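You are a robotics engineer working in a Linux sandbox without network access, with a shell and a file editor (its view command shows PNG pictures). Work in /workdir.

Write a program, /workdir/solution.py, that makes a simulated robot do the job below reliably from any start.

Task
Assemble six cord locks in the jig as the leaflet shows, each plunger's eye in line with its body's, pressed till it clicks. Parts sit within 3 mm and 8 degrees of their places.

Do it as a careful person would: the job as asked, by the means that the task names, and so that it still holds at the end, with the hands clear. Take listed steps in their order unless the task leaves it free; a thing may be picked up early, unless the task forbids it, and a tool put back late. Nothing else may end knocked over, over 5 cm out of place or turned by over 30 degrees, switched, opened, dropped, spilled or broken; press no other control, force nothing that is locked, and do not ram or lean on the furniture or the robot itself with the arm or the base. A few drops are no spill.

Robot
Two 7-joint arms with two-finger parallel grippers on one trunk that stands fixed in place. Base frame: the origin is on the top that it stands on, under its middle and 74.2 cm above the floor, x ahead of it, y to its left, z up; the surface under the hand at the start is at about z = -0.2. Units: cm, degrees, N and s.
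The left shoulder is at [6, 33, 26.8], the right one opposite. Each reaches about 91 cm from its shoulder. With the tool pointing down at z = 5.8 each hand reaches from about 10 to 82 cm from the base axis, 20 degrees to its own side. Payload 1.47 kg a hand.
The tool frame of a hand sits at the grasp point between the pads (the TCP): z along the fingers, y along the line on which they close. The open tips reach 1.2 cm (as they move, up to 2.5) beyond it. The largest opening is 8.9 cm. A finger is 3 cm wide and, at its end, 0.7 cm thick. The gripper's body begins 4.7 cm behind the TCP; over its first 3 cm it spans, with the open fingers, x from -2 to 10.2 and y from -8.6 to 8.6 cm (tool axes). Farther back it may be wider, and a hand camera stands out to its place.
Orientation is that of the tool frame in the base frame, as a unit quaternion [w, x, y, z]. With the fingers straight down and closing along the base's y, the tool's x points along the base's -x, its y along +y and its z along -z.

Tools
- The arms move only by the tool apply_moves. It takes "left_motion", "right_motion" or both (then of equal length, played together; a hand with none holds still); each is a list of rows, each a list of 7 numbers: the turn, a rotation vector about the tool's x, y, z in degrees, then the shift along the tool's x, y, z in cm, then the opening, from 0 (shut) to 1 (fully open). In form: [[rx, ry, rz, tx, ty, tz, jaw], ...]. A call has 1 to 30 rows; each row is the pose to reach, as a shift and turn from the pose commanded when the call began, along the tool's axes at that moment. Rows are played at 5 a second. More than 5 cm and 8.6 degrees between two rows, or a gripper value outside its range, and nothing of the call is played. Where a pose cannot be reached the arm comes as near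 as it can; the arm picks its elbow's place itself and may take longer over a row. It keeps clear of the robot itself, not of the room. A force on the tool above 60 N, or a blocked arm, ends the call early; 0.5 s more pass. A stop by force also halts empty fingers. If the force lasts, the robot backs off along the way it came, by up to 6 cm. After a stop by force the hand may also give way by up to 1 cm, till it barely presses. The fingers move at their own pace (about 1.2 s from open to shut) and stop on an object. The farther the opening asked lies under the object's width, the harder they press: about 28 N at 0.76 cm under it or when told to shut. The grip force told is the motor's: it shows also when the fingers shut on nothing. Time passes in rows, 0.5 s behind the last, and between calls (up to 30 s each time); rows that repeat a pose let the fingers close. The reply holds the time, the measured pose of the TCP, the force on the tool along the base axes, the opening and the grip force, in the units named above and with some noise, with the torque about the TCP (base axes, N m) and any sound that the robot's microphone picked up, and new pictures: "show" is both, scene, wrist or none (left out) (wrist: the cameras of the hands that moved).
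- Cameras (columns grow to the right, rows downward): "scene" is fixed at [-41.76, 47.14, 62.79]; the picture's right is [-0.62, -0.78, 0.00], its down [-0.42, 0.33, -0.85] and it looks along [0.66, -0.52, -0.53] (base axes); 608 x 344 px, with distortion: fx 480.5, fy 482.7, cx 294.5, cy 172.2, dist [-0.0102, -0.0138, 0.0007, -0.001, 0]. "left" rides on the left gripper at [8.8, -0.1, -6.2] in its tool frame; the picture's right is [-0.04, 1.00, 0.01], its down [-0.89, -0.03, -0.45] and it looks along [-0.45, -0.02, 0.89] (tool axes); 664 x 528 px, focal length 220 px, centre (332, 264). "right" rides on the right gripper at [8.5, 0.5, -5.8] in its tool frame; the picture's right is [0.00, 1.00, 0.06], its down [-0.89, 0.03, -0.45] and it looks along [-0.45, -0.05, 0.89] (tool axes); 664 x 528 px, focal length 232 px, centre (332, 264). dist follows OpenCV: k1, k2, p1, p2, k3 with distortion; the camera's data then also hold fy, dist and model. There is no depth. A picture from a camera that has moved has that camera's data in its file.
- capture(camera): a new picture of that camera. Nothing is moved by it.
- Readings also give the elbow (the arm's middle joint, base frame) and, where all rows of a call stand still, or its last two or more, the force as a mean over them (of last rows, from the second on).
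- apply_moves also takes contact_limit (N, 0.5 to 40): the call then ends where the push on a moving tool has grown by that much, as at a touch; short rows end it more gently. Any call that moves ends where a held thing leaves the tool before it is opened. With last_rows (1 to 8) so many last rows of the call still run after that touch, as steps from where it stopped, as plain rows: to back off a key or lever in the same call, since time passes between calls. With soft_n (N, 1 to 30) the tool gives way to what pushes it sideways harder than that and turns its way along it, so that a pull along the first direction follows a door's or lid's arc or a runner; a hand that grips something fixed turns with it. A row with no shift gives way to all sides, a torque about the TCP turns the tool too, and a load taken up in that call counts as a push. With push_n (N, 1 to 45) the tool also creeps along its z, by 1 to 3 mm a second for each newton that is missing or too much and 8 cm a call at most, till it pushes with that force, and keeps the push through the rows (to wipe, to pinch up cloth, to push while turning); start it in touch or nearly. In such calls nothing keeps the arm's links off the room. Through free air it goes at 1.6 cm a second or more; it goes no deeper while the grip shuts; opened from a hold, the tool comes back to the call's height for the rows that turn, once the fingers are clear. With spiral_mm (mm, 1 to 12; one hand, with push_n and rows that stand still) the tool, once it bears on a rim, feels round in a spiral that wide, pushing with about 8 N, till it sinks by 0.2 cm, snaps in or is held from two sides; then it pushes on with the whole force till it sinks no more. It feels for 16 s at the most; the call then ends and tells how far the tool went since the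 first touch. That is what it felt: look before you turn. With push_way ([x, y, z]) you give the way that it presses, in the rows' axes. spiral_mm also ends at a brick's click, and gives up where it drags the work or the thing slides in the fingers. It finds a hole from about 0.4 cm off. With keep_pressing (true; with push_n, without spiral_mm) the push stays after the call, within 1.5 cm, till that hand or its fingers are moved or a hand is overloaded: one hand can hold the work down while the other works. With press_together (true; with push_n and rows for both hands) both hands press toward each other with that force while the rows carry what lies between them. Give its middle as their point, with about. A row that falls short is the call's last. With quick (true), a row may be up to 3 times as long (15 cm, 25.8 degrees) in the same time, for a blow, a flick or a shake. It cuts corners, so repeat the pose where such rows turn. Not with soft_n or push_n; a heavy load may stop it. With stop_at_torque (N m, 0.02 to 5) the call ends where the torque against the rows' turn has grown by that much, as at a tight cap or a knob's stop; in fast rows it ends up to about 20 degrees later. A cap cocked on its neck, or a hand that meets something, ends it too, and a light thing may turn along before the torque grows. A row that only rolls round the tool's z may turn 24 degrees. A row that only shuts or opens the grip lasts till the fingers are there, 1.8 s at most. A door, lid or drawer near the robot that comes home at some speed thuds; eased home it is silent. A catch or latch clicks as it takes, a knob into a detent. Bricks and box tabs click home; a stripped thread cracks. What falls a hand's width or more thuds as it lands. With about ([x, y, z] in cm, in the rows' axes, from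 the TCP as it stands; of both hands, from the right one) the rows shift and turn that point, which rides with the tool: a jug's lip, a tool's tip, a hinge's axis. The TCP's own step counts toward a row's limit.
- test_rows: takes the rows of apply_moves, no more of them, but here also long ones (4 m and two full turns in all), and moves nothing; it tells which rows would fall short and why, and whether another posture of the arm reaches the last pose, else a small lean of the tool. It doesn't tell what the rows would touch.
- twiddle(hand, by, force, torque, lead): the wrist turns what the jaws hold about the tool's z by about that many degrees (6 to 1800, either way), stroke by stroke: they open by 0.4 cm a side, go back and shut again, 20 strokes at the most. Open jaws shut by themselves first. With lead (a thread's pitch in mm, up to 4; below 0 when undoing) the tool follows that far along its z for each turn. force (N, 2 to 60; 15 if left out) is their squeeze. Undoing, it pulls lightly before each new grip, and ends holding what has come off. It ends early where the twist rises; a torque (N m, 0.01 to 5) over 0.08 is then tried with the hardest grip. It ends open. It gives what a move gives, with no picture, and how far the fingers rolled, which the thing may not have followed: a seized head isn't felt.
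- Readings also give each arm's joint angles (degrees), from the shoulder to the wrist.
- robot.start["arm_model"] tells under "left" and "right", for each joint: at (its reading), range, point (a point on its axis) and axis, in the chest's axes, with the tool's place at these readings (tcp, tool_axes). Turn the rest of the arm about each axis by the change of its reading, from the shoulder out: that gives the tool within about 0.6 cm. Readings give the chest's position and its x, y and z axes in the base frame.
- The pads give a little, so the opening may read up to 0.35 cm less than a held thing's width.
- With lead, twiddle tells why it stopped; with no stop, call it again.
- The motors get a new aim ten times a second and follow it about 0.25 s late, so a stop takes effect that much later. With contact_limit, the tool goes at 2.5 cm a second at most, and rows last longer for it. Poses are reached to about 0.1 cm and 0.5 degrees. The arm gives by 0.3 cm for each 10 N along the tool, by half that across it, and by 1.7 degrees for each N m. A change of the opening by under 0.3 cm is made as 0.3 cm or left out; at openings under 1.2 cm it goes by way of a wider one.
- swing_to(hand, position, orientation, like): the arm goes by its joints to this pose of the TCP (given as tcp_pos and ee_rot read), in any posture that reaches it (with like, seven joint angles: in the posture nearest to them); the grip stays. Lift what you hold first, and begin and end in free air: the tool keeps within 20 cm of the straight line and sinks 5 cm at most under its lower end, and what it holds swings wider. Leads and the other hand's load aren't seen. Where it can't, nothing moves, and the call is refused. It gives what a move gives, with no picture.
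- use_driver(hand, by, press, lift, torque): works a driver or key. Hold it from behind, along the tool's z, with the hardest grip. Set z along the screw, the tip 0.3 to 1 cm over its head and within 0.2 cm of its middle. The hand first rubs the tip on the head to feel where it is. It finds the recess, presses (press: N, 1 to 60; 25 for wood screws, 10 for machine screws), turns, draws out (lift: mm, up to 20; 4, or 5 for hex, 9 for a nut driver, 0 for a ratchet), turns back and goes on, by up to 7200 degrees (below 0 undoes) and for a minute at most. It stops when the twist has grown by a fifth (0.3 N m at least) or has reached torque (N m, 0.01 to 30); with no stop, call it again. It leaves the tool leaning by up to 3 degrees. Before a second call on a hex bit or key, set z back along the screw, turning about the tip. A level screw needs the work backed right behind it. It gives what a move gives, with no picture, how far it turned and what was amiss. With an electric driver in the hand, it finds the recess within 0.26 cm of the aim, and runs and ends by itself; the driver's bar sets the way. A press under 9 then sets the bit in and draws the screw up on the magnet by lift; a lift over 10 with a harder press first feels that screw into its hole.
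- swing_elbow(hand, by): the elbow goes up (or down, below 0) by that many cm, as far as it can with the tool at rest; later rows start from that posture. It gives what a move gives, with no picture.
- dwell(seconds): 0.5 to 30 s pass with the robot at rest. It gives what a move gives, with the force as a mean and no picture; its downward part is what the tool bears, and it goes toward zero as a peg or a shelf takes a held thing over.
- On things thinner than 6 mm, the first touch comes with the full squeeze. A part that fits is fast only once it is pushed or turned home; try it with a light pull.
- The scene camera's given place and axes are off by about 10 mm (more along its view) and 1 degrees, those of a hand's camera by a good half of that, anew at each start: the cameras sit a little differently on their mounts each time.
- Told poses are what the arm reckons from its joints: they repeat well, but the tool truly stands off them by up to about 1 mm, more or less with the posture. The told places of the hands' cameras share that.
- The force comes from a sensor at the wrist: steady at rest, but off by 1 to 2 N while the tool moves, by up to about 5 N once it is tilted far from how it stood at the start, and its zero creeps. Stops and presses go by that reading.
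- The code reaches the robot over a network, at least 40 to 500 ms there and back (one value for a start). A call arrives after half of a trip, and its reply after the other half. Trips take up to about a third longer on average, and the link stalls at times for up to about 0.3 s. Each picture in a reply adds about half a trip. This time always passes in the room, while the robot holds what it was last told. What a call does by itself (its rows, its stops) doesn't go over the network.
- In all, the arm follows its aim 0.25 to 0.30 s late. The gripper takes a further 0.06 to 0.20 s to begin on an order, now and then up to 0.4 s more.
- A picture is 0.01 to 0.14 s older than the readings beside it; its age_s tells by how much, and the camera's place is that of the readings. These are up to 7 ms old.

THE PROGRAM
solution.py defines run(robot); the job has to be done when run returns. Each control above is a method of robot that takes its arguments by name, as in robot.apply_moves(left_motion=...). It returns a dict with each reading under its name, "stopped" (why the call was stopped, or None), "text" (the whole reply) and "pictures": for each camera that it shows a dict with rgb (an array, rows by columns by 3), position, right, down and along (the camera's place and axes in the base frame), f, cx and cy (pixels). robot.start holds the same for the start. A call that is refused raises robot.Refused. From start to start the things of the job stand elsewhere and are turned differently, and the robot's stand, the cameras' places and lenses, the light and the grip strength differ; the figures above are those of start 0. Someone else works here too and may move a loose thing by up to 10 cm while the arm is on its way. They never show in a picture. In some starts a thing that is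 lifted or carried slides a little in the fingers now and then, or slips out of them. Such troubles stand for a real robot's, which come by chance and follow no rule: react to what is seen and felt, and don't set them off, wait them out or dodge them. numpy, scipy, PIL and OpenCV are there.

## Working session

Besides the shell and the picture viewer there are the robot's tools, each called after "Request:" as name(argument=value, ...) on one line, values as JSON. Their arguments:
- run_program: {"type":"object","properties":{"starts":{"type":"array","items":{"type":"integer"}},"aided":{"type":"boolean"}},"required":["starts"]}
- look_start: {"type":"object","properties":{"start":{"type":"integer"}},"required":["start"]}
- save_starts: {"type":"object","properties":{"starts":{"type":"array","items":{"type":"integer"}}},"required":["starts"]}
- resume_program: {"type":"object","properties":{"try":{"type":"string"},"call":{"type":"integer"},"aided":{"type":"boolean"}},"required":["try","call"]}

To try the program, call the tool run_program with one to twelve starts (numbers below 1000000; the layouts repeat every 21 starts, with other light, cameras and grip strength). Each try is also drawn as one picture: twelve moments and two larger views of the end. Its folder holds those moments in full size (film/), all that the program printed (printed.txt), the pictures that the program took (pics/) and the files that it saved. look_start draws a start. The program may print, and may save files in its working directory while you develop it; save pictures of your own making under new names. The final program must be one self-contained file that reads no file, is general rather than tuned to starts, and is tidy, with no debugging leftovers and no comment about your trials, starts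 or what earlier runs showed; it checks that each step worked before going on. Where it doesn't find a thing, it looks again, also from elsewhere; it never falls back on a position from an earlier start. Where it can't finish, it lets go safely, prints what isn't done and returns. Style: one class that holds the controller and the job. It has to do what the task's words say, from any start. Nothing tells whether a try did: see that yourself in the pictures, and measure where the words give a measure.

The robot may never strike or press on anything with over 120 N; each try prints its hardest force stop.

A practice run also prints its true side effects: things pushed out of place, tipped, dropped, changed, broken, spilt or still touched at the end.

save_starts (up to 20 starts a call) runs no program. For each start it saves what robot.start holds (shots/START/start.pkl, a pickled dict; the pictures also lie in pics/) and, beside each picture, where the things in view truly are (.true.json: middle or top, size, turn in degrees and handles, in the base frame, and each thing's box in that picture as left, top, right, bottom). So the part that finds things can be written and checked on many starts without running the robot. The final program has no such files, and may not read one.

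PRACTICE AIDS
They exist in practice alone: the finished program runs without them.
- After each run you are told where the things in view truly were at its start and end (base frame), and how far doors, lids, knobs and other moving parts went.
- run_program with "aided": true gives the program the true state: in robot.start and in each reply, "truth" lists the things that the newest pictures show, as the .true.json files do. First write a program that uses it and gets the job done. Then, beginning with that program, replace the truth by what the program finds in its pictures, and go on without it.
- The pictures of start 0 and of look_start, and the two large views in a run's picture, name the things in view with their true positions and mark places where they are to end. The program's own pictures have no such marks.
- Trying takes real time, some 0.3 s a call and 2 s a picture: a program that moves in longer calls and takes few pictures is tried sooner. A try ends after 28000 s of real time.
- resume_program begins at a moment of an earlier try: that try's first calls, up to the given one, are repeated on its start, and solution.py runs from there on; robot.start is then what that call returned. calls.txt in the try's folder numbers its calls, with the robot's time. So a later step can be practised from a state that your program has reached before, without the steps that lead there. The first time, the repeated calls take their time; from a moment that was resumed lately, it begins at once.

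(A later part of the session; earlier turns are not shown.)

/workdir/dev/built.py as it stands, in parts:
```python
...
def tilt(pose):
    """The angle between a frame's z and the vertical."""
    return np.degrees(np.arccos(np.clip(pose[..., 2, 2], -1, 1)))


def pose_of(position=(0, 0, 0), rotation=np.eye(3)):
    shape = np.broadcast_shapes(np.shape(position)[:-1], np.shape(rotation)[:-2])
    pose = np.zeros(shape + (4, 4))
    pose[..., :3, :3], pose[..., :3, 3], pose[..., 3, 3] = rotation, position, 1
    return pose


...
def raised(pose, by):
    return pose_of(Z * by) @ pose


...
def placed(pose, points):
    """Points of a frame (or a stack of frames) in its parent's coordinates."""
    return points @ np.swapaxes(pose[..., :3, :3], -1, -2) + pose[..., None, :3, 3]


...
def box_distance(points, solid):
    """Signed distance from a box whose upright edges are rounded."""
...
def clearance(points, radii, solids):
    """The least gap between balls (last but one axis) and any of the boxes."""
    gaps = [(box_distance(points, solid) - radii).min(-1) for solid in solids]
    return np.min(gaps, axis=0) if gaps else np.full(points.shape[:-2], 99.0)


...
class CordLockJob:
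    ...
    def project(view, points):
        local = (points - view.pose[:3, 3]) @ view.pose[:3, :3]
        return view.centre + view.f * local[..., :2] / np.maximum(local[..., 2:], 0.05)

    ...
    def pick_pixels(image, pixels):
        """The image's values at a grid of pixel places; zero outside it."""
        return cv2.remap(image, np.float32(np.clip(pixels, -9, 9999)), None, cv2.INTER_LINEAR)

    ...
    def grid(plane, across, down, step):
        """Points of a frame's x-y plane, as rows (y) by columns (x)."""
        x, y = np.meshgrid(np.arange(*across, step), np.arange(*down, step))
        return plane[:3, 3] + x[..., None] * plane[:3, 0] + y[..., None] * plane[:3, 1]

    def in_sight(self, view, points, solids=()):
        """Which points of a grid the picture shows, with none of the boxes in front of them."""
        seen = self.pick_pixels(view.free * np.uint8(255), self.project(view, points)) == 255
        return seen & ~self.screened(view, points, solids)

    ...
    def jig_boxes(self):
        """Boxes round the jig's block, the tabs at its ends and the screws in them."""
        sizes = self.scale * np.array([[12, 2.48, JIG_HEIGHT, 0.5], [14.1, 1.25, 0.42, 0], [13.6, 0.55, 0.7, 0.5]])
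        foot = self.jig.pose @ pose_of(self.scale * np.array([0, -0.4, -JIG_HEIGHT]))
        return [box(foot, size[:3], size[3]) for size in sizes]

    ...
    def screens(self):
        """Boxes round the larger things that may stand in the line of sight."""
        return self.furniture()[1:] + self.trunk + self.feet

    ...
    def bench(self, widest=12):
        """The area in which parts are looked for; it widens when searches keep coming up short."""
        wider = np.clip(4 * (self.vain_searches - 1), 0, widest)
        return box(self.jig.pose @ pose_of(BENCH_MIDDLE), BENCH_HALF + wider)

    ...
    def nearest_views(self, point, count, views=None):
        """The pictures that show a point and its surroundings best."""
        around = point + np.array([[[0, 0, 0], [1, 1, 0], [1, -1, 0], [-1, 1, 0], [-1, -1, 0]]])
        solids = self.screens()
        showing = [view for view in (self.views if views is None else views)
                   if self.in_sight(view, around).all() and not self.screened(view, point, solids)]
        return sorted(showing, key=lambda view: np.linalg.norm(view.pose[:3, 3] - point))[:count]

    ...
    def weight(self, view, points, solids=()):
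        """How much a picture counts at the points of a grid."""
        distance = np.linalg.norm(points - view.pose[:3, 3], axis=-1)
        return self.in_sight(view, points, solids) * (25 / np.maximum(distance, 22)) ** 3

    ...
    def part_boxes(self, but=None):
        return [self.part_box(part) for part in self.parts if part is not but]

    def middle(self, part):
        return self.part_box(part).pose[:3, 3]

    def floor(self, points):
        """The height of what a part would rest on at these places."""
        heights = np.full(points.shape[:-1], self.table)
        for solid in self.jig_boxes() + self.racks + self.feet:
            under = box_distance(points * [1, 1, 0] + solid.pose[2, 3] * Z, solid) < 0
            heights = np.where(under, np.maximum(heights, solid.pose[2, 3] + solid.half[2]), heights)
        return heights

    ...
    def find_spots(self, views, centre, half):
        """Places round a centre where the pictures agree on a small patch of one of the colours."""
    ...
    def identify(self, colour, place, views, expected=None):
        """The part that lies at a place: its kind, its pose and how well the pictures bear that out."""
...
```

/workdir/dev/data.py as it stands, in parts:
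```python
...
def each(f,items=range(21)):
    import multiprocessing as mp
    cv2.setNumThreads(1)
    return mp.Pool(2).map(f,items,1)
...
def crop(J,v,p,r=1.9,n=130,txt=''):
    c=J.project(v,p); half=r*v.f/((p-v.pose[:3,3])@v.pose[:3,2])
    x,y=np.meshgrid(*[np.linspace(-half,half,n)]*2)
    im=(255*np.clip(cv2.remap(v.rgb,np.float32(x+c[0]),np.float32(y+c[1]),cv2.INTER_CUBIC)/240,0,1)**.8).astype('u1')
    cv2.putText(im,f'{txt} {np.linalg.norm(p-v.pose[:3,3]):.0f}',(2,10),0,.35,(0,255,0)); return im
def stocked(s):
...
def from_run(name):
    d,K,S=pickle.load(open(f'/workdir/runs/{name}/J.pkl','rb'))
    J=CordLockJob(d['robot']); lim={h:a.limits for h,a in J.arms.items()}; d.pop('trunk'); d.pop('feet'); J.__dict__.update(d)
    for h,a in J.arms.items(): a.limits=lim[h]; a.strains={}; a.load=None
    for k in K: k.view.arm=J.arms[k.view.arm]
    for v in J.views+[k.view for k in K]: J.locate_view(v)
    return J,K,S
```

Request:
run_program(starts=[7362,3153,43,47,50,57], aided=true)

```text
start 7362: the program ran to its end; ended at 979 s after 450 calls; force stops 0; side effects: none; picture: runs/043_start7362/film.png
truly, at the start (base frame, cm): cord lock body middle [14.8, -1.9, 0.3], turned -102.0 degrees; small spring middle [25.5, -8.5, -0.3], turned -170.0 degrees; cord lock body middle [5.5, -9.3, 0.3], turned 14.0 degrees; cord lock body middle [34.9, -9.2, 0.3], turned -177.0 degrees; cord lock body middle [20.9, -38.3, 0.3], turned 154.0 degrees; small spring middle [18.8, -18.9, -0.3], turned 1.0 degrees; cord lock body middle [36.2, -33.7, 0.3], turned -63.0 degrees; cord lock body middle [22.5, -26.8, 0.3], turned -35.0 degrees; small spring middle [19.5, -32.4, -0.3], turned -98.0 degrees; loose plunger middle [17.5, -15.3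, -0.3], turned 87.0 degrees; loose plunger middle [34.9, -20.7, -0.3], turned 167.0 degrees; loose plunger middle [24.6, -13.4, -0.3], turned 123.0 degrees; loose plunger middle [33.5, 25.2, -0.3], turned -30.0 degrees; loose plunger middle [25.2, 7.7, 0.6], turned -27.0 degrees; loose plunger middle [40.3, 1.5, -0.3], turned -87.0 degrees; leaflet middle [54.1, -8.6, 12.4], turned -107.0 degrees
truly, at the end (base frame, cm): cord lock body middle [25.2, 7.4, 0.9], turned -102.0 degrees; small spring middle [25.5, -8.5, -0.3], turned -170.0 degrees; cord lock body middle [24.3, 3.7, 0.9], turned 79.0 degrees; small spring middle [-0.5, -19.2, -0.3], turned -162.0 degrees; cord lock body middle [22.7, -3.8, 0.9], turned 78.0 degrees; small spring middle [10.0, -25.7, -0.3], turned 67.0 degrees; cord lock body middle [23.6, -0.1, 0.9], turned 78.0 degrees; small spring middle [22.3, 4.7, 1.0], turned -100.0 degrees; cord lock body middle [22.0, -7.5, 0.9], turned -102.0 degrees; small spring middle [23.1, 8.7, 1.2], turned -117.0 degrees; cord lock body middle [21.1, -11.3, 0.9], turned 79.0 degrees; small spring middle [28.7, -29.5, 1.1], turned -58.0 degrees; loose plunger middle [17.5, -15.3, -0.3], turned 87.0 degrees; loose plunger middle [34.9, -20.7, -0.3], turned 167.0 degrees; loose plunger middle [24.6, -13.4, -0.3], turned 123.0 degrees; loose plunger middle [23.7, 22.5, 0.0], turned 154.0 degrees
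cpu 154 clicked 0 refused 1 / 48 mishaps 0

start 3153: the program ran to its end; ended at 1053 s after 428 calls; force stops 0; side effects: none; picture: runs/043_start3153/film.png
truly, at the start (base frame, cm): cord lock body middle [30.6, -16.2, 0.8], turned 165.0 degrees; small spring middle [42.5, -1.1, 0.2], turned -139.0 degrees; cord lock body middle [31.0, -12.8, 0.8], turned 82.0 degrees; small spring middle [20.3, -15.5, 0.2], turned -71.0 degrees; cord lock body middle [31.8, -27.3, 0.8], turned -127.0 degrees; small spring middle [45.0, -15.0, 0.2], turned -5.0 degrees; cord lock body middle [25.8, -27.6, 0.8], turned 175.0 degrees; small spring middle [19.1, 2.3, 0.2], turned -162.0 degrees; cord lock body middle [14.1, 11.4, 0.8], turned 137.0 degrees; small spring middle [20.1, -21.6, 0.2], turned 7.0 degrees; cord lock body middle [25.4, -9.3, 0.8], turned -40.0 degrees; small spring middle [32.5, -32.2, 0.2], turned 45.0 degrees; loose plunger middle [41.7, 25.7, 0.2], turned 111.0 degrees; loose plunger middle [18.6, 10.1, 0.2], turned 67.0 degrees; loose plunger middle [23.7, 1.7, 0.2], turned -92.0 degrees; loose plunger middle [16.3, -2.4, 0.2], turned 68.0 degrees
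truly, at the end (base frame, cm): cord lock body middle [27.6, 1.1, 1.4], turned -87.0 degrees; small spring middle [24.7, 16.9, 1.5], turned 99.0 degrees; cord lock body middle [27.8, -2.6, 1.4], turned -88.0 degrees; small spring middle [28.5, 12.3, 1.6], turned -151.0 degrees; cord lock body middle [27.2, 8.5, 1.4], turned -87.0 degrees; small spring middle [25.6, 2.7, 1.5], turned -121.0 degrees; cord lock body middle [27.4, 4.7, 1.4], turned -87.0 degrees; small spring middle [25.9, -0.1, 1.6], turned -42.0 degrees; cord lock body middle [26.9, 15.8, 1.4], turned 93.0 degrees; small spring middle [35.2, 9.9, 1.4], turned -96.0 degrees; cord lock body middle [27.1, 12.1, 1.4], turned -87.0 degrees; small spring middle [38.4, -7.1, 1.5], turned 85.0 degrees; loose plunger middle [41.7, 25.7, 0.2], turned 111.0 degrees; loose plunger middle [18.6, 10.1, 0.2], turned 67.0 degrees; loose plunger middle [23.7, 1.7, 0.2], turned -92.0 degrees; loose plunger middle [16.3, -2.4, 0.2], turned 68.0 degrees
cpu 118 clicked 0 refused 1 / 26 mishaps 0

start 43: the program ran to its end; ended at 877 s after 426 calls; force stops 0; side effects: none; picture: runs/043_start43/film.png
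truly, at the start (base frame, cm): cord lock body middle [31.5, -35.1, 0.7], turned -123.0 degrees; small spring middle [25.0, -7.2, 0.0], turned 92.0 degrees; cord lock body middle [30.7, -15.4, 0.7], turned 104.0 degrees; cord lock body middle [49.0, -17.9, 0.7], turned 61.0 degrees; small spring middle [20.0, 1.5, 0.0], turned -144.0 degrees; cord lock body middle [50.7, -27.4, 0.7], turned -145.0 degrees; small spring middle [32.4, 4.2, 0.0], turned -171.0 degrees; cord lock body middle [23.4, 9.1, 0.7], turned -89.0 degrees; small spring middle [34.4, -5.0, 0.0], turned 135.0 degrees; cord lock body middle [13.9, -1.1, 0.7], turned -178.0 degrees; small spring middle [22.5, -21.0, 0.0], turned 67.0 degrees; loose plunger middle [46.4, 7.9, 0.0], turned -100.0 degrees; loose plunger middle [25.9, 20.4, 0.0], turned 168.0 degrees; loose plunger middle [19.5, -7.2, 0.0], turned 112.0 degrees; loose plunger middle [39.1, 24.6, 0.0], turned 134.0 degrees; loose plunger middle [28.2, 29.4, 0.0], turned -98.0 degrees
truly, at the end (base frame, cm): cord lock body middle [27.5, 11.1, 1.3], turned 98.0 degrees; small spring middle [31.5, -6.3, 1.6], turned -88.0 degrees; cord lock body middle [30.3, -8.1, 1.3], turned 98.0 degrees; small spring middle [39.7, 2.5, 0.7], turned -123.0 degrees; cord lock body middle [28.6, 3.5, 1.3], turned -81.0 degrees; small spring middle [26.8, 5.4, 1.4], turned 100.0 degrees; cord lock body middle [29.2, -0.4, 1.3], turned -81.0 degrees; small spring middle [29.6, 4.9, 1.4], turned -81.0 degrees; cord lock body middle [29.7, -4.3, 1.3], turned 98.0 degrees; small spring middle [28.4, -7.0, 1.6], turned -65.0 degrees; cord lock body middle [28.0, 7.3, 1.3], turned 99.0 degrees; small spring middle [38.7, 11.4, 1.4], turned 47.0 degrees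; loose plunger middle [25.9, 20.4, 0.0], turned 168.0 degrees; loose plunger middle [19.5, -7.2, 0.0], turned 112.0 degrees; loose plunger middle [39.1, 24.6, 0.0], turned 134.0 degrees; loose plunger middle [28.2, 29.4, 0.0], turned -98.0 degrees
cpu 122 clicked 0 refused 0 / 34 mishaps 0

start 47: the program ran to its end; ended at 863 s after 434 calls; force stops 0; side effects: none; picture: runs/043_start47/film.png
truly, at the start (base frame, cm): cord lock body middle [32.5, -30.9, 1.1], turned 142.0 degrees; small spring middle [21.8, -18.7, 0.3], turned 179.0 degrees; cord lock body middle [16.1, -28.8, 1.1], turned 101.0 degrees; cord lock body middle [32.3, -23.2, 1.1], turned -92.0 degrees; cord lock body middle [5.8, -7.9, 1.1], turned -60.0 degrees; small spring middle [31.3, -20.1, 0.4], turned 141.0 degrees; cord lock body middle [44.6, -32.3, 1.1], turned 82.0 degrees; cord lock body middle [32.7, -5.1, 1.1], turned -150.0 degrees; small spring middle [33.2, -11.6, 0.4], turned 77.0 degrees; loose plunger middle [31.6, 17.6, 0.4], turned -68.0 degrees; loose plunger middle [35.3, 25.0, 0.4], turned 84.0 degrees; loose plunger middle [19.6, 1.0, 0.4], turned 39.0 degrees; loose plunger middle [44.3, -17.3, 0.4], turned 180.0 degrees; loose plunger middle [21.3, -7.8, 0.4], turned 25.0 degrees; loose plunger middle [45.9, -8.7, 0.4], turned -104.0 degrees; leaflet middle [60.3, -15.5, 13.3], turned -90.0 degrees
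truly, at the end (base frame, cm): cord lock body middle [27.7, 6.6, 1.7], turned 92.0 degrees; small spring middle [36.8, 5.7, 1.5], turned 86.0 degrees; cord lock body middle [28.1, -12.9, 1.7], turned 91.0 degrees; cord lock body middle [27.9, -5.1, 1.7], turned -89.0 degrees; small spring middle [26.5, -2.3, 1.8], turned -60.0 degrees; cord lock body middle [27.8, -1.2, 1.7], turned -88.0 degrees; small spring middle [26.1, 0.1, 1.8], turned 60.0 degrees; cord lock body middle [28.0, -9.0, 1.7], turned -88.0 degrees; cord lock body middle [27.7, 2.6, 1.7], turned 90.0 degrees; small spring middle [26.5, 3.5, 1.9], turned 117.0 degrees; loose plunger middle [31.6, 17.6, 0.4], turned -68.0 degrees; loose plunger middle [35.3, 25.0, 0.4], turned 84.0 degrees; loose plunger middle [19.6, 1.0, 0.4], turned 39.0 degrees; loose plunger middle [44.3, -17.3, 0.4], turned 180.0 degrees; loose plunger middle [21.3, -7.8, 0.4], turned 25.0 degrees; loose plunger middle [45.9, -8.7, 0.4], turned -104.0 degrees
cpu 116 clicked 0 refused 0 / 26 mishaps 0

start 50: the program ran to its end; ended at 897 s after 423 calls; force stops 0; side effects: none; picture: runs/043_start50/film.png
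truly, at the start (base frame, cm): cord lock body middle [25.0, -22.5, 1.0], turned -94.0 degrees; small spring middle [31.8, 7.7, 0.3], turned 129.0 degrees; cord lock body middle [46.0, 4.5, 1.0], turned 116.0 degrees; small spring middle [27.2, -33.3, 0.3], turned 99.0 degrees; cord lock body middle [41.7, -9.3, 1.0], turned -50.0 degrees; small spring middle [30.0, -21.8, 0.3], turned 36.0 degrees; cord lock body middle [27.9, -24.8, 1.0], turned -131.0 degrees; small spring middle [41.0, 1.4, 0.3], turned -107.0 degrees; small spring middle [36.8, -29.7, 0.3], turned 135.0 degrees; cord lock body middle [21.9, 3.7, 1.0], turned -115.0 degrees; loose plunger middle [18.2, 1.5, 0.4], turned -103.0 degrees; loose plunger middle [14.7, -4.0, 0.4], turned -175.0 degrees; loose plunger middle [18.6, 10.7, 0.4], turned -26.0 degrees; loose plunger middle [45.4, 17.0, 0.4], turned -27.0 degrees; loose plunger middle [25.6, 18.8, 0.4], turned -85.0 degrees; loose plunger middle [10.8, -9.2, 0.4], turned 103.0 degrees
truly, at the end (base frame, cm): cord lock body middle [28.3, 15.1, 1.7], turned -95.0 degrees; small spring middle [27.8, 0.2, 1.9], turned 166.0 degrees; cord lock body middle [27.9, 11.0, 1.7], turned 84.0 degrees; cord lock body middle [27.6, 7.0, 1.7], turned -95.0 degrees; cord lock body middle [27.3, 2.9, 1.7], turned -94.0 degrees; cord lock body middle [27.0, -1.1, 1.7], turned -94.0 degrees; small spring middle [26.4, 5.7, 1.9], turned 116.0 degrees; cord lock body middle [26.7, -5.1, 1.7], turned -94.0 degrees; small spring middle [18.2, -31.3, 0.3], turned -17.0 degrees; loose plunger middle [18.2, 1.5, 0.4], turned -103.0 degrees; loose plunger middle [14.7, -4.0, 0.4], turned -175.0 degrees; loose plunger middle [18.6, 10.7, 0.4], turned -26.0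 degrees; loose plunger middle [25.6, 18.8, 0.4], turned -85.0 degrees; loose plunger middle [10.8, -9.2, 0.4], turned 103.0 degrees; spring rack middle [36.0, -15.4, 0.4], turned -82.0 degrees; stop collar middle [37.9, -48.5, -1.9], turned -146.0 degrees
cpu 116 clicked 0 refused 0 / 24 mishaps 0

start 57: the program ran to its end; ended at 819 s after 405 calls; force stops 0; side effects: none; picture: runs/043_start57/film.png
truly, at the start (base frame, cm): cord lock body middle [49.8, -69.7, 0.2], turned -123.0 degrees; small spring middle [54.5, -43.5, -0.4], turned -166.0 degrees; cord lock body middle [39.6, -39.7, 0.2], turned -86.0 degrees; small spring middle [42.1, -11.4, -0.4], turned -80.0 degrees; cord lock body middle [45.4, -58.5, 0.2], turned -5.0 degrees; small spring middle [34.8, -11.8, -0.4], turned -73.0 degrees; cord lock body middle [50.6, -17.0, 0.2], turned -135.0 degrees; small spring middle [51.8, -65.1, -0.4], turned -12.0 degrees; cord lock body middle [40.8, -50.8, 0.2], turned 173.0 degrees; small spring middle [39.6, -57.1, -0.4], turned -163.0 degrees; cord lock body middle [43.2, -43.9, 0.2], turned 109.0 degrees; small spring middle [36.0, -36.1, -0.4], turned 25.0 degrees; loose plunger middle [27.5, -18.8, -0.3], turned -98.0 degrees; loose plunger middle [34.6, -31.1, -0.3], turned 152.0 degrees; loose plunger middle [39.3, -19.2, -0.3], turned 21.0 degrees; loose plunger middle [31.7, -44.6, -0.3], turned -74.0 degrees
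truly, at the end (base frame, cm): cord lock body middle [44.5, -36.5, 0.8], turned 125.0 degrees; small spring middle [48.8, -28.6, 0.6], turned 133.0 degrees; cord lock body middle [38.3, -27.8, 0.8], turned -55.0 degrees; small spring middle [42.1, -11.4, -0.4], turned -80.0 degrees; cord lock body middle [42.4, -33.6, 0.8], turned 126.0 degrees; small spring middle [35.5, -27.5, 0.9], turned -57.0 degrees; cord lock body middle [40.4, -30.7, 0.8], turned 125.0 degrees; small spring middle [43.0, -37.7, 1.0], turned 28.0 degrees; cord lock body middle [36.3, -25.0, 0.8], turned -55.0 degrees; small spring middle [48.8, -26.1, 0.8], turned -102.0 degrees; cord lock body middle [46.5, -39.3, 0.8], turned 125.0 degrees; small spring middle [38.0, -30.1, 1.0], turned 106.0 degrees; loose plunger middle [27.5, -18.8, -0.3], turned -98.0 degrees; loose plunger middle [34.6, -31.1, -0.3], turned 152.0 degrees; loose plunger middle [39.3, -19.2, -0.3], turned 21.0 degrees; loose plunger middle [31.7, -44.6, -0.3], turned -74.0 degrees
cpu 113 clicked 0 refused 0 / 27 mishaps 0
```

```bash
cd /workdir; head -14 runs/043_start7362/log.txt | cut -c1-170; grep -h scatter runs/043*/log.txt; cat > dev/t55.py <<'E'
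exec(open('/workdir/dev/data.py').read())
def case(name):
    J,K,S=from_run(name); J.parts=[p for p in J.parts if p.kind!='spring']; J.tried=[]
    groups={}
    for k in K:
        if k.tag in('near','close'): groups.setdefault((k.tag,k.call),[]).append(k)
    near=[[k.view for k in g] for (t,c),g in groups.items() if t=='near']
    close=[(Record(kind='spring',colour='steel',pose=g[0].pose,nest=None),[k.view for k in g]) for (t,c),g in groups.items() if t=='close']
    return J,near,close
NAMES=[os.path.basename(p) for p in sorted(glob.glob('/workdir/runs/043_*'))]
def sheet(ims,n,f='/tmp/a.png'):
    ims=ims+[ims[0]*0]*(-len(ims)%n); cv2.imwrite(f,np.vstack([np.hstack(ims[i:i+n]) for i in range(0,len(ims),n)])[...,::-1])
if sys.argv[0].endswith('t55.py'):
    ims=[]
    for name in NAMES:
        J,near,close=case(name)
        for p,vs in close:
            m=J.middle(p)
            if m[2]>J.table+.9: ims+=[crop(J,v,m,1.9,125,f'{name[9:]} t{tilt(p.pose):.0f}') for v in (vs[0],vs[-1])]
    sheet(ims,12)
E
python3 dev/t55.py
```

```text
#93 231s inspect blue plunger [25.2  7.7  0.6] err [-0.01 -0.05 -0.03] tilt 0/0 dyaw 0.6 jigyaw 74.9 quality=0.69 spot=1.0
#93 231s aside blue plunger [25.2  7.7  0.6] right cost 0.3 lean 0/0 camz 0.0 open 0.9 load [-0.    0.    3.85] goal [23.71 22.51 -1.03] 
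#98 243s hover blue plunger [25.2  7.7  0.6] err [-0.01 -0.05 -0.03] tilt 0/0 dyaw 0.6 jigyaw 74.9 quality=0.69 moved=0.04
#113 274s inspect blue body [14.8 -1.9  0.3] err [-0.02 -0.03 -0.  ] tilt 0/0 dyaw 0.3 jigyaw -0.1 quality=0.51 spot=1.0
#113 274s plan blue body [14.8 -1.9  0.3] left cost 0.4 lean 15/15 camz -0.3 open 0.9 load [ 0.53 -0.    4.09] goal [25.14  7.46 -0.39] 
#118 290s hover blue body [14.8 -1.9  0.3] err [-0.02 -0.03 -0.  ] tilt 0/0 dyaw 0.3 jigyaw -0.1 quality=0.52 moved=0.04
#124 299s over blue body [25.1  7.6  4.3] err [-0.01  0.02  0.  ] tilt 0/0 dyaw 0.3 jigyaw -0.1 
#126 304s lower blue body [25.1  7.6  4.3]  x=0.0 y=0.0 short=0.02 depth=0.91 force=[-1.3  1.   3.5] stop=False
#134 316s exam blue body [25.2  7.5  0.9] err [0.   0.06 0.02] tilt 2/0 dyaw -0.6 jigyaw -0.1 quality=0.62
#142 330s inspect red body [ 5.5 -9.3  0.3] err [ 0.02 -0.03 -0.  ] tilt 0/0 dyaw 0.4 jigyaw -64.1 quality=0.58 spot=1.0
#142 330s plan red body [ 5.5 -9.3  0.3] left cost 0.6 lean 15/15 camz -0.3 open 0.9 load [0.53 0.   4.09] goal [24.36  3.71 -0.39] 
#144 336s hover red body [ 5.5 -9.3  0.3] err [ 0.02 -0.03 -0.  ] tilt 0/0 dyaw 0.4 jigyaw -64.1 quality=0.5 moved=0.08
#150 345s over red body [24.4  3.7  4.3] err [ 0.07  0.03 -0.06] tilt 0/0 dyaw 0.0 jigyaw -0.1 
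#152 351s lower red body [24.4  3.7  4.3]  x=0.0 y=0.0 short=-0.02 depth=0.91 force=[-0.3  0.   1.4] stop=False
scatter the fingers did not close on the spring
scatter 'NoneType' object has no attribute 'grip'
scatter the arm found no free way
scatter 'NoneType' object has no attribute 'grip'
scatter 'NoneType' object has no attribute 'grip'
```

View /tmp/a.png

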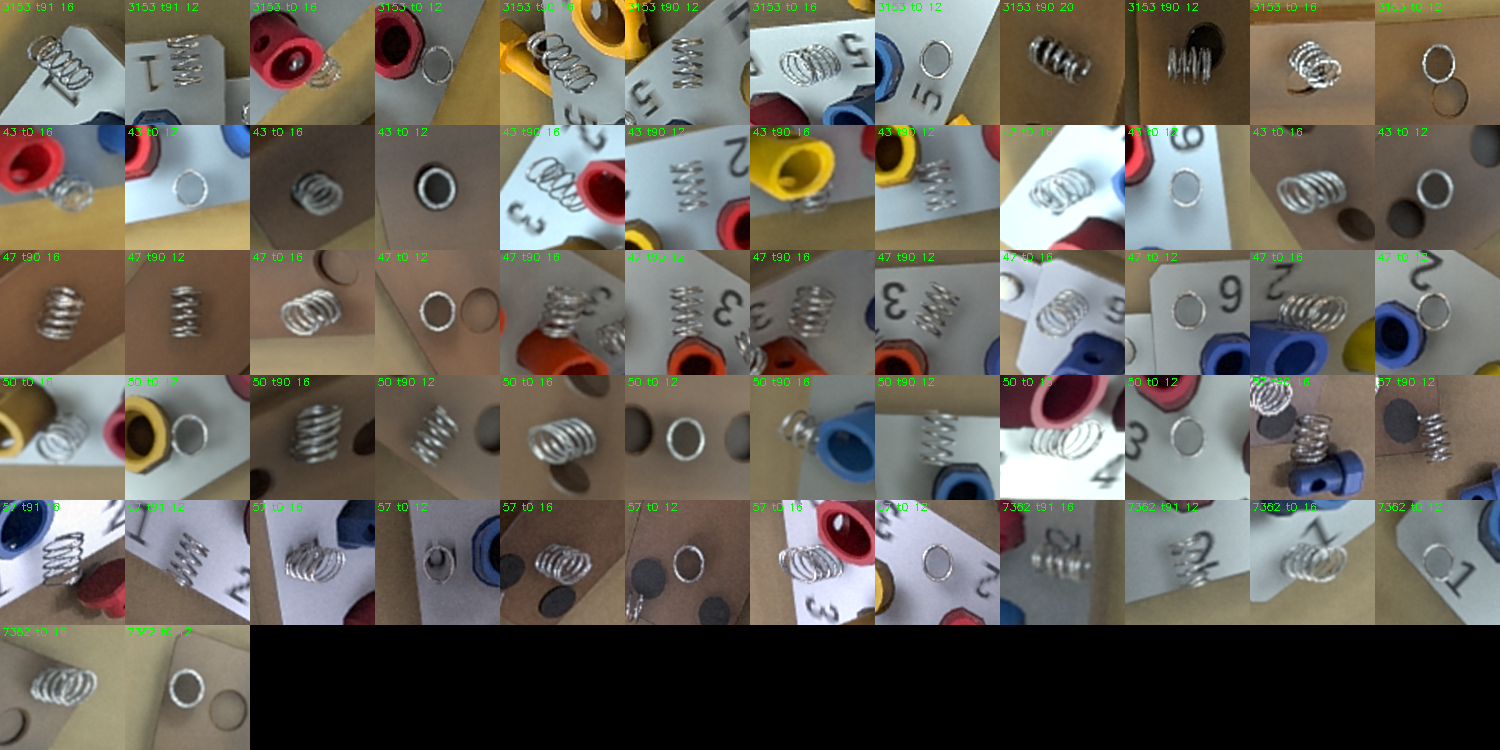

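```bash
cd /workdir && cat > dev/t56.py <<'E'
exec(open('/workdir/dev/t55.py').read())
def chans(v):
    g=np.log(cv2.cvtColor(v.rgb,cv2.COLOR_RGB2GRAY)+np.float32(40))
    d=g-cv2.medianBlur(g,5)
    k=np.ones((3,3),'u1')
    w=g-cv2.morphologyEx(g,cv2.MORPH_OPEN,k); b=cv2.morphologyEx(g,cv2.MORPH_CLOSE,k)-g
    B=lambda x:cv2.GaussianBlur(x,None,1.2)
    return [np.abs(d)*1.5,w+b,2*np.minimum(B(w),B(b))*1.5]
rows=[]
for name in NAMES:
    J,near,close=case(name)
    views=[vs[-1] for p,vs in close]+near[0]
    pts=J.grid(raised(J.jig.pose,.55),(-15,15),(-4,3.5),.08)
    C=[chans(v) for v in views]; W=[J.in_sight(v,pts,J.part_boxes())*(15/np.linalg.norm(pts-v.pose[:3,3],axis=-1))**3 for v in views]
    row=[(sum(w[...,None]*J.pick_pixels(v.rgb,J.project(v,pts)) for v,w in zip(views,W))/(sum(W)[...,None]+1e-3)).astype('u1')]
    for i in range(3):
        m=sum(w*J.pick_pixels(c[i],J.project(v,pts)) for v,w,c in zip(views,W,C))/(sum(W)+1e-3)
        row.append(np.dstack([np.clip(m*1200,0,255).astype('u1')]*3))
    rows+=row
sheet(rows,4)
E
python3 dev/t56.py
```

```text
(no output)
```

View /tmp/a.png

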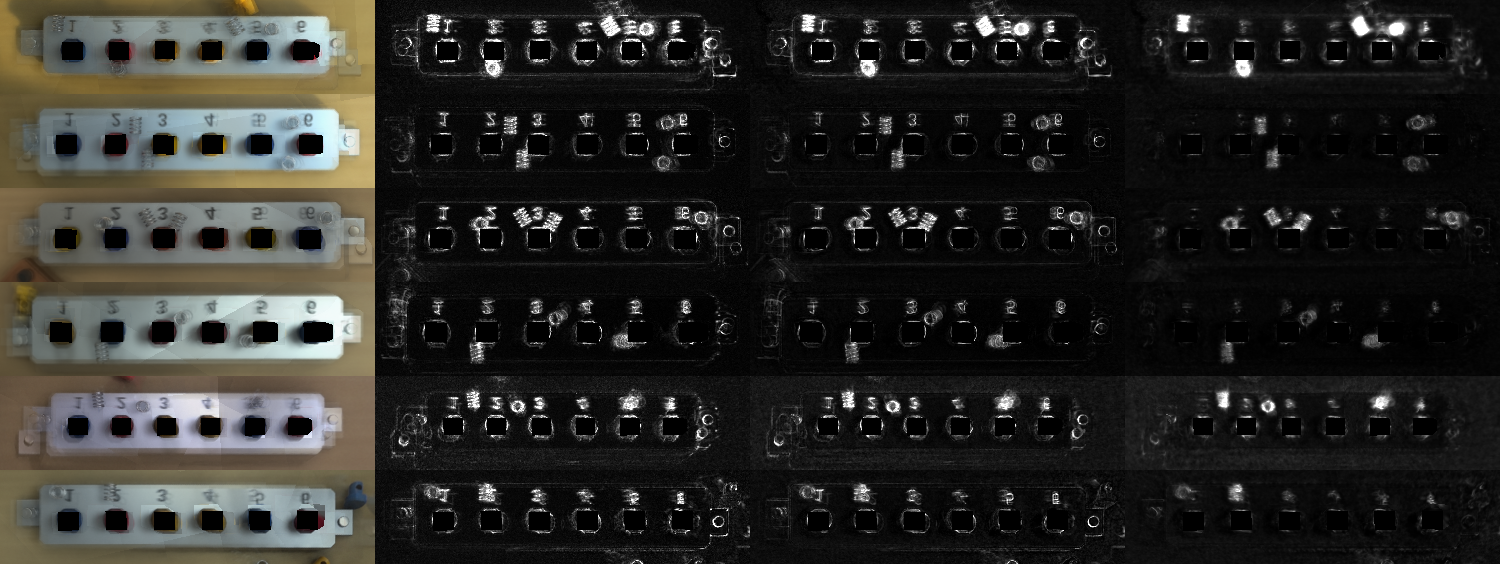

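```bash
cd /workdir && cp -r src dev/src_v1 && cat dev/t51.py && cat > dev/t57.py <<'E'
exec(open('/workdir/dev/t55.py').read())
def chan(v,mode):
    g=np.log(cv2.cvtColor(v.rgb,cv2.COLOR_RGB2GRAY)+np.float32(40)); k=np.ones((3,3),'u1')
    B=lambda x,s=1.2:cv2.GaussianBlur(x,None,s)
    M=lambda x,op,n:cv2.morphologyEx(x,op,np.ones((n,n),'u1'))
    if mode==0: r=np.minimum(B(M(g,cv2.MORPH_TOPHAT,3)),B(M(g,cv2.MORPH_BLACKHAT,3)))*3
    if mode==1: r=(M(M(g,cv2.MORPH_CLOSE,3),cv2.MORPH_OPEN,5)-M(M(g,cv2.MORPH_OPEN,3),cv2.MORPH_CLOSE,5)).clip(0)
    if mode==2: r=np.minimum(B(np.minimum(M(g,cv2.MORPH_TOPHAT,3),(g-np.log(cv2.medianBlur(cv2.cvtColor(v.rgb,cv2.COLOR_RGB2GRAY),17)+np.float32(40))).clip(0))),B(M(g,cv2.MORPH_BLACKHAT,3)))*4
    if mode==3: r=np.minimum(B(M(g,cv2.MORPH_TOPHAT,3),.8),B(M(g,cv2.MORPH_BLACKHAT,3),.8))*4
    return r-np.median(r)
for name in NAMES:
    J,near,close=case(name); views=near[0]+near[1]
    true=np.array([J.middle(p) for p,vs in close])
    pts=J.grid(J.jig.pose,(-25,40),(-8,25),.15); pts[...,2]=J.floor(pts)+.55
    top=clearance(pts[...,None,:]-.7*Z,0,J.jig_boxes()+J.racks)<0
    W=[J.weight(v,pts,J.screens()+J.part_boxes()) for v in views]
    for mode in range(4):
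        m=np.float32(sum(w*J.pick_pixels(chan(v,mode),J.project(v,pts)) for v,w in zip(views,W))/(sum(W)+.3))
        s=cv2.GaussianBlur(m,None,2); pk=np.argwhere((s==cv2.dilate(s,np.ones((13,13))))&top); pk=sorted(pk,key=lambda p:-s[tuple(p)])
        T=[];F=[]
        for p in pk:
            d=np.linalg.norm((true-pts[tuple(p)])[:,:2],axis=1).min()
            (T if d<.8 else F).append(f'{s[tuple(p)]*100:.0f}'+('' if d<.8 else '@%.0f,%.0f'%tuple(placed(np.linalg.inv(J.jig.pose),pts[tuple(p)][None])[0,:2])))
        print(name[9:],mode,(true[:,2]>J.table+.9).sum(),'T',*T,'F',*F[:4])
E
python3 dev/t57.py
```

```text
# what would be taken for a missing part, in the usual and in the widest search area
exec(open('/workdir/dev/data.py').read())
np.set_printoptions(precision=0, suppress=True, linewidth=200,legacy='1.25')
def one(s):
    J=stocked(s); true=list(J.parts); J.lacking=lambda *a:1; J.vain_searches=9; t0=time.time()
    J.take_stock(J.views,J.bench()); J.vain_searches=0; o=[]
    for i,p in enumerate(J.parts):
        if min(J.distance(q,J.middle(p)) for q in true)>.5: o.append(f"{p.kind[0]}{box_distance(J.middle(p),J.bench()):.0f}:{p.quality:.1f}".replace('0.','.'))
    print(s,f'{time.time()-t0:.0f}s',' '.join(o),flush=True)
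each(one,range(0,21,2))
3153 0 6 T 45 29 28 28 22 19 F 10@9,-2 8@-2,-2 6@-6,-2 6@12,-1
3153 1 6 T 21 14 13 10 9 8 F 2@9,-2 2@13,-0 2@27,9 2@21,9
3153 2 6 T 43 32 19 18 16 13 F 5@13,-0 4@-12,-0 3@-1,0 3@9,-2
3153 3 6 T 50 35 33 31 25 22 F 10@9,-2 8@-2,-2 7@12,-1 6@-6,-2
43 0 6 T 9 8 8 7 4 F 5@9,-2 3@6,-2 2@-2,-2 2@-13,-1
43 1 6 T 3 2 2 2 1 1 F 1@-3,9 1@-5,10 1@-14,10 1@-11,11
43 2 6 T 10 9 8 8 4 3 F 2@-13,-1 1@6,-2 1@-2,-2 1@-17,12
43 3 6 T 9 7 7 7 4 F 5@9,-2 2@6,-2 2@-2,-2 2@-13,-1
47 0 6 T 18 14 11 11 11 9 F 6@10,-2 4@-13,-0 3@6,-2 2@2,-2
47 1 6 T 5 5 5 4 3 3 F 1@-12,-0 1@-6,1 1@0,15 1@-12,6
47 2 6 T 22 14 11 10 9 5 F 4@-13,-0 2@14,-0 1@6,-2 1@-13,3
47 3 6 T 19 15 12 11 11 10 F 5@-13,-0 3@6,-2 2@2,-2 2@2,-1
50 0 5 T 8 6 5 3 3 F 2@10,-2 2@-2,-2 2@6,-2 1@-6,-2
50 1 5 T 2 1 1 1 1 F 1@-13,9 1@-12,11 1@-17,11 1@-14,11
50 2 5 T 11 7 6 3 3 F 2@10,-2 1@-12,-1 1@6,-2 1@-15,11
50 3 5 T 8 6 5 3 3 F 2@10,-2 1@-2,-2 1@6,-2 1@-6,-2
57 0 5 T 18 18 17 15 12 F 8@9,-2 6@-2,-2 6@-5,-2 3@2,-2
57 1 5 T 8 8 6 5 3 F 2@9,-2 2@-2,-2 2@-16,8 1@-9,10
57 2 5 T 18 18 14 8 7 F 3@-12,-0 3@-2,-2 2@12,-0 2@-15,10
57 3 5 T 21 20 19 17 14 F 9@9,-2 6@-2,-2 6@-5,-2 3@2,-2
7362 0 3 T 9 6 0 0 0 0 0 0 0 0 0 0 0 0 0 0 0 0 0 0 0 0 0 0 0 0 0 0 0 0 0 0 0 0 0 0 0 0 0 0 0 0 0 0 0 0 0 0 0 F 5@10,-2 4@-2,-2 4@6,-2 2@2,-2
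7362 1 3 T 1 1 0 0 0 0 0 0 0 0 0 0 0 0 0 0 0 0 0 0 0 0 0 0 0 0 0 0 0 0 0 0 0 0 0 0 0 0 0 0 0 0 0 0 0 0 0 0 0 0 0 0 0 0 0 0 0 0 0 0 0 0 0 0 0 0 0 0 0 0 0 0 0 0 0 0 0 0 0 0 0 0 0 0 F 1@6,-2 1@10,-2 1@5,0 0@14,10
7362 2 3 T 9 7 0 0 0 0 0 0 0 0 0 0 0 0 0 0 0 0 0 0 0 0 0 0 0 0 0 0 0 0 0 0 0 0 0 0 0 0 0 0 0 0 0 0 0 0 0 0 0 0 0 0 0 0 0 0 0 0 0 0 0 0 0 0 0 0 0 0 0 0 0 0 0 0 F 3@9,-2 2@-13,-0 2@6,-2 1@14,-0
7362 3 3 T 9 6 0 0 0 0 0 0 0 0 0 0 0 0 0 0 0 F 4@9,-2 4@-2,-2 4@6,-2 2@2,-2
```

```bash
cd /workdir && cat > dev/t58.py <<'E'
exec(open('/workdir/dev/t55.py').read())
def wire(v):
    grey=cv2.cvtColor(v.rgb,cv2.COLOR_RGB2GRAY); g=np.log(grey+np.float32(40))
    B=lambda x,s=1.2:cv2.GaussianBlur(x,None,s)
    M=lambda x,op,n:cv2.morphologyEx(x,op,np.ones((n,n),'u1'))
    r=np.minimum(B(np.minimum(M(g,cv2.MORPH_TOPHAT,3),(g-np.log(cv2.medianBlur(grey,17)+np.float32(40))).clip(0))),B(M(g,cv2.MORPH_BLACKHAT,3)))*4
    return r-np.median(r)
def one(s):
    J=stocked(s); true=[J.middle(p) for p in J.parts if p.kind=='spring']; J.parts=[p for p in J.parts if p.kind!='spring']; J.vain_searches=9
    area=J.bench(widest=3); T=[];F=[];ims=[]; C={}
    for sp in J.find_spots(J.views,area.pose[:3,3],area.half[:2]+3):
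        if sp.colour=='steel' and sp.score>.04 and box_distance(sp.place,area)<0 and clearance(sp.place[None],.2,J.part_boxes())>0:
            p=J.identify('steel',sp.place,J.views)
            if p.quality<.32: continue
            m=J.middle(p); vs=J.nearest_views(m,5); pts=J.grid(pose_of(m),(-.4,.45),(-.4,.45),.1)
            w=np.mean([J.pick_pixels(C.setdefault(id(v),wire(v)) if id(v) not in C else C[id(v)],J.project(v,pts)).mean() for v in vs]) if vs else 0
            t=f'{sp.score*100:.0f}/{p.quality*10:.0f}/{w*100:.0f}'
            if min(np.linalg.norm(m-q) for q in true)<.6: T.append((sp.score,t))
            else:
                F.append(t)
                if vs: ims.append(crop(J,vs[0],m,3,110,f'{s} {t}'))
    print(s,'T',*[t for _,t in sorted(T)[:3]],'F',*F,flush=True); return ims
if __name__=='__main__': sheet(sum(each(one),[])[:72],12)
E
python3 dev/t58.py
```

```text
1 T 10/9/16 12/9/24 13/10/17 F
0 T 11/9/41 13/10/41 14/9/30 F
2 T 19/10/20 20/10/18 20/10/8 F
3 T 14/10/4 17/10/12 17/10/8 F
4 T 13/10/22 15/10/23 15/10/26 F
5 T 13/8/18 15/10/25 16/10/20 F
6 T 12/10/11 14/10/15 14/10/22 F 12/10/21
7 T 15/10/41 16/10/34 17/10/41 F
9 T 15/10/7 18/10/5 18/10/9 F
8 T 18/10/11 19/10/25 20/10/18 F 10/10/10 6/10/0
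10 T 18/10/37 20/10/35 20/10/49 F
11 T 15/10/16 15/10/4 16/10/10 F
12 T 17/10/27 21/10/29 22/10/29 F
13 T 16/10/29 19/10/26 21/10/22 F
14 T 14/10/16 14/10/14 15/10/15 F
15 T 15/10/35 15/10/14 16/10/23 F
16 T 8/10/20 14/10/19 16/10/14 F
17 T 12/10/45 13/10/46 14/9/35 F
18 T 11/9/20 13/9/13 13/9/16 F
19 T 18/10/39 18/10/38 19/10/35 F
20 T 20/10/10 21/10/10 21/10/33 F 9/6/-0
```

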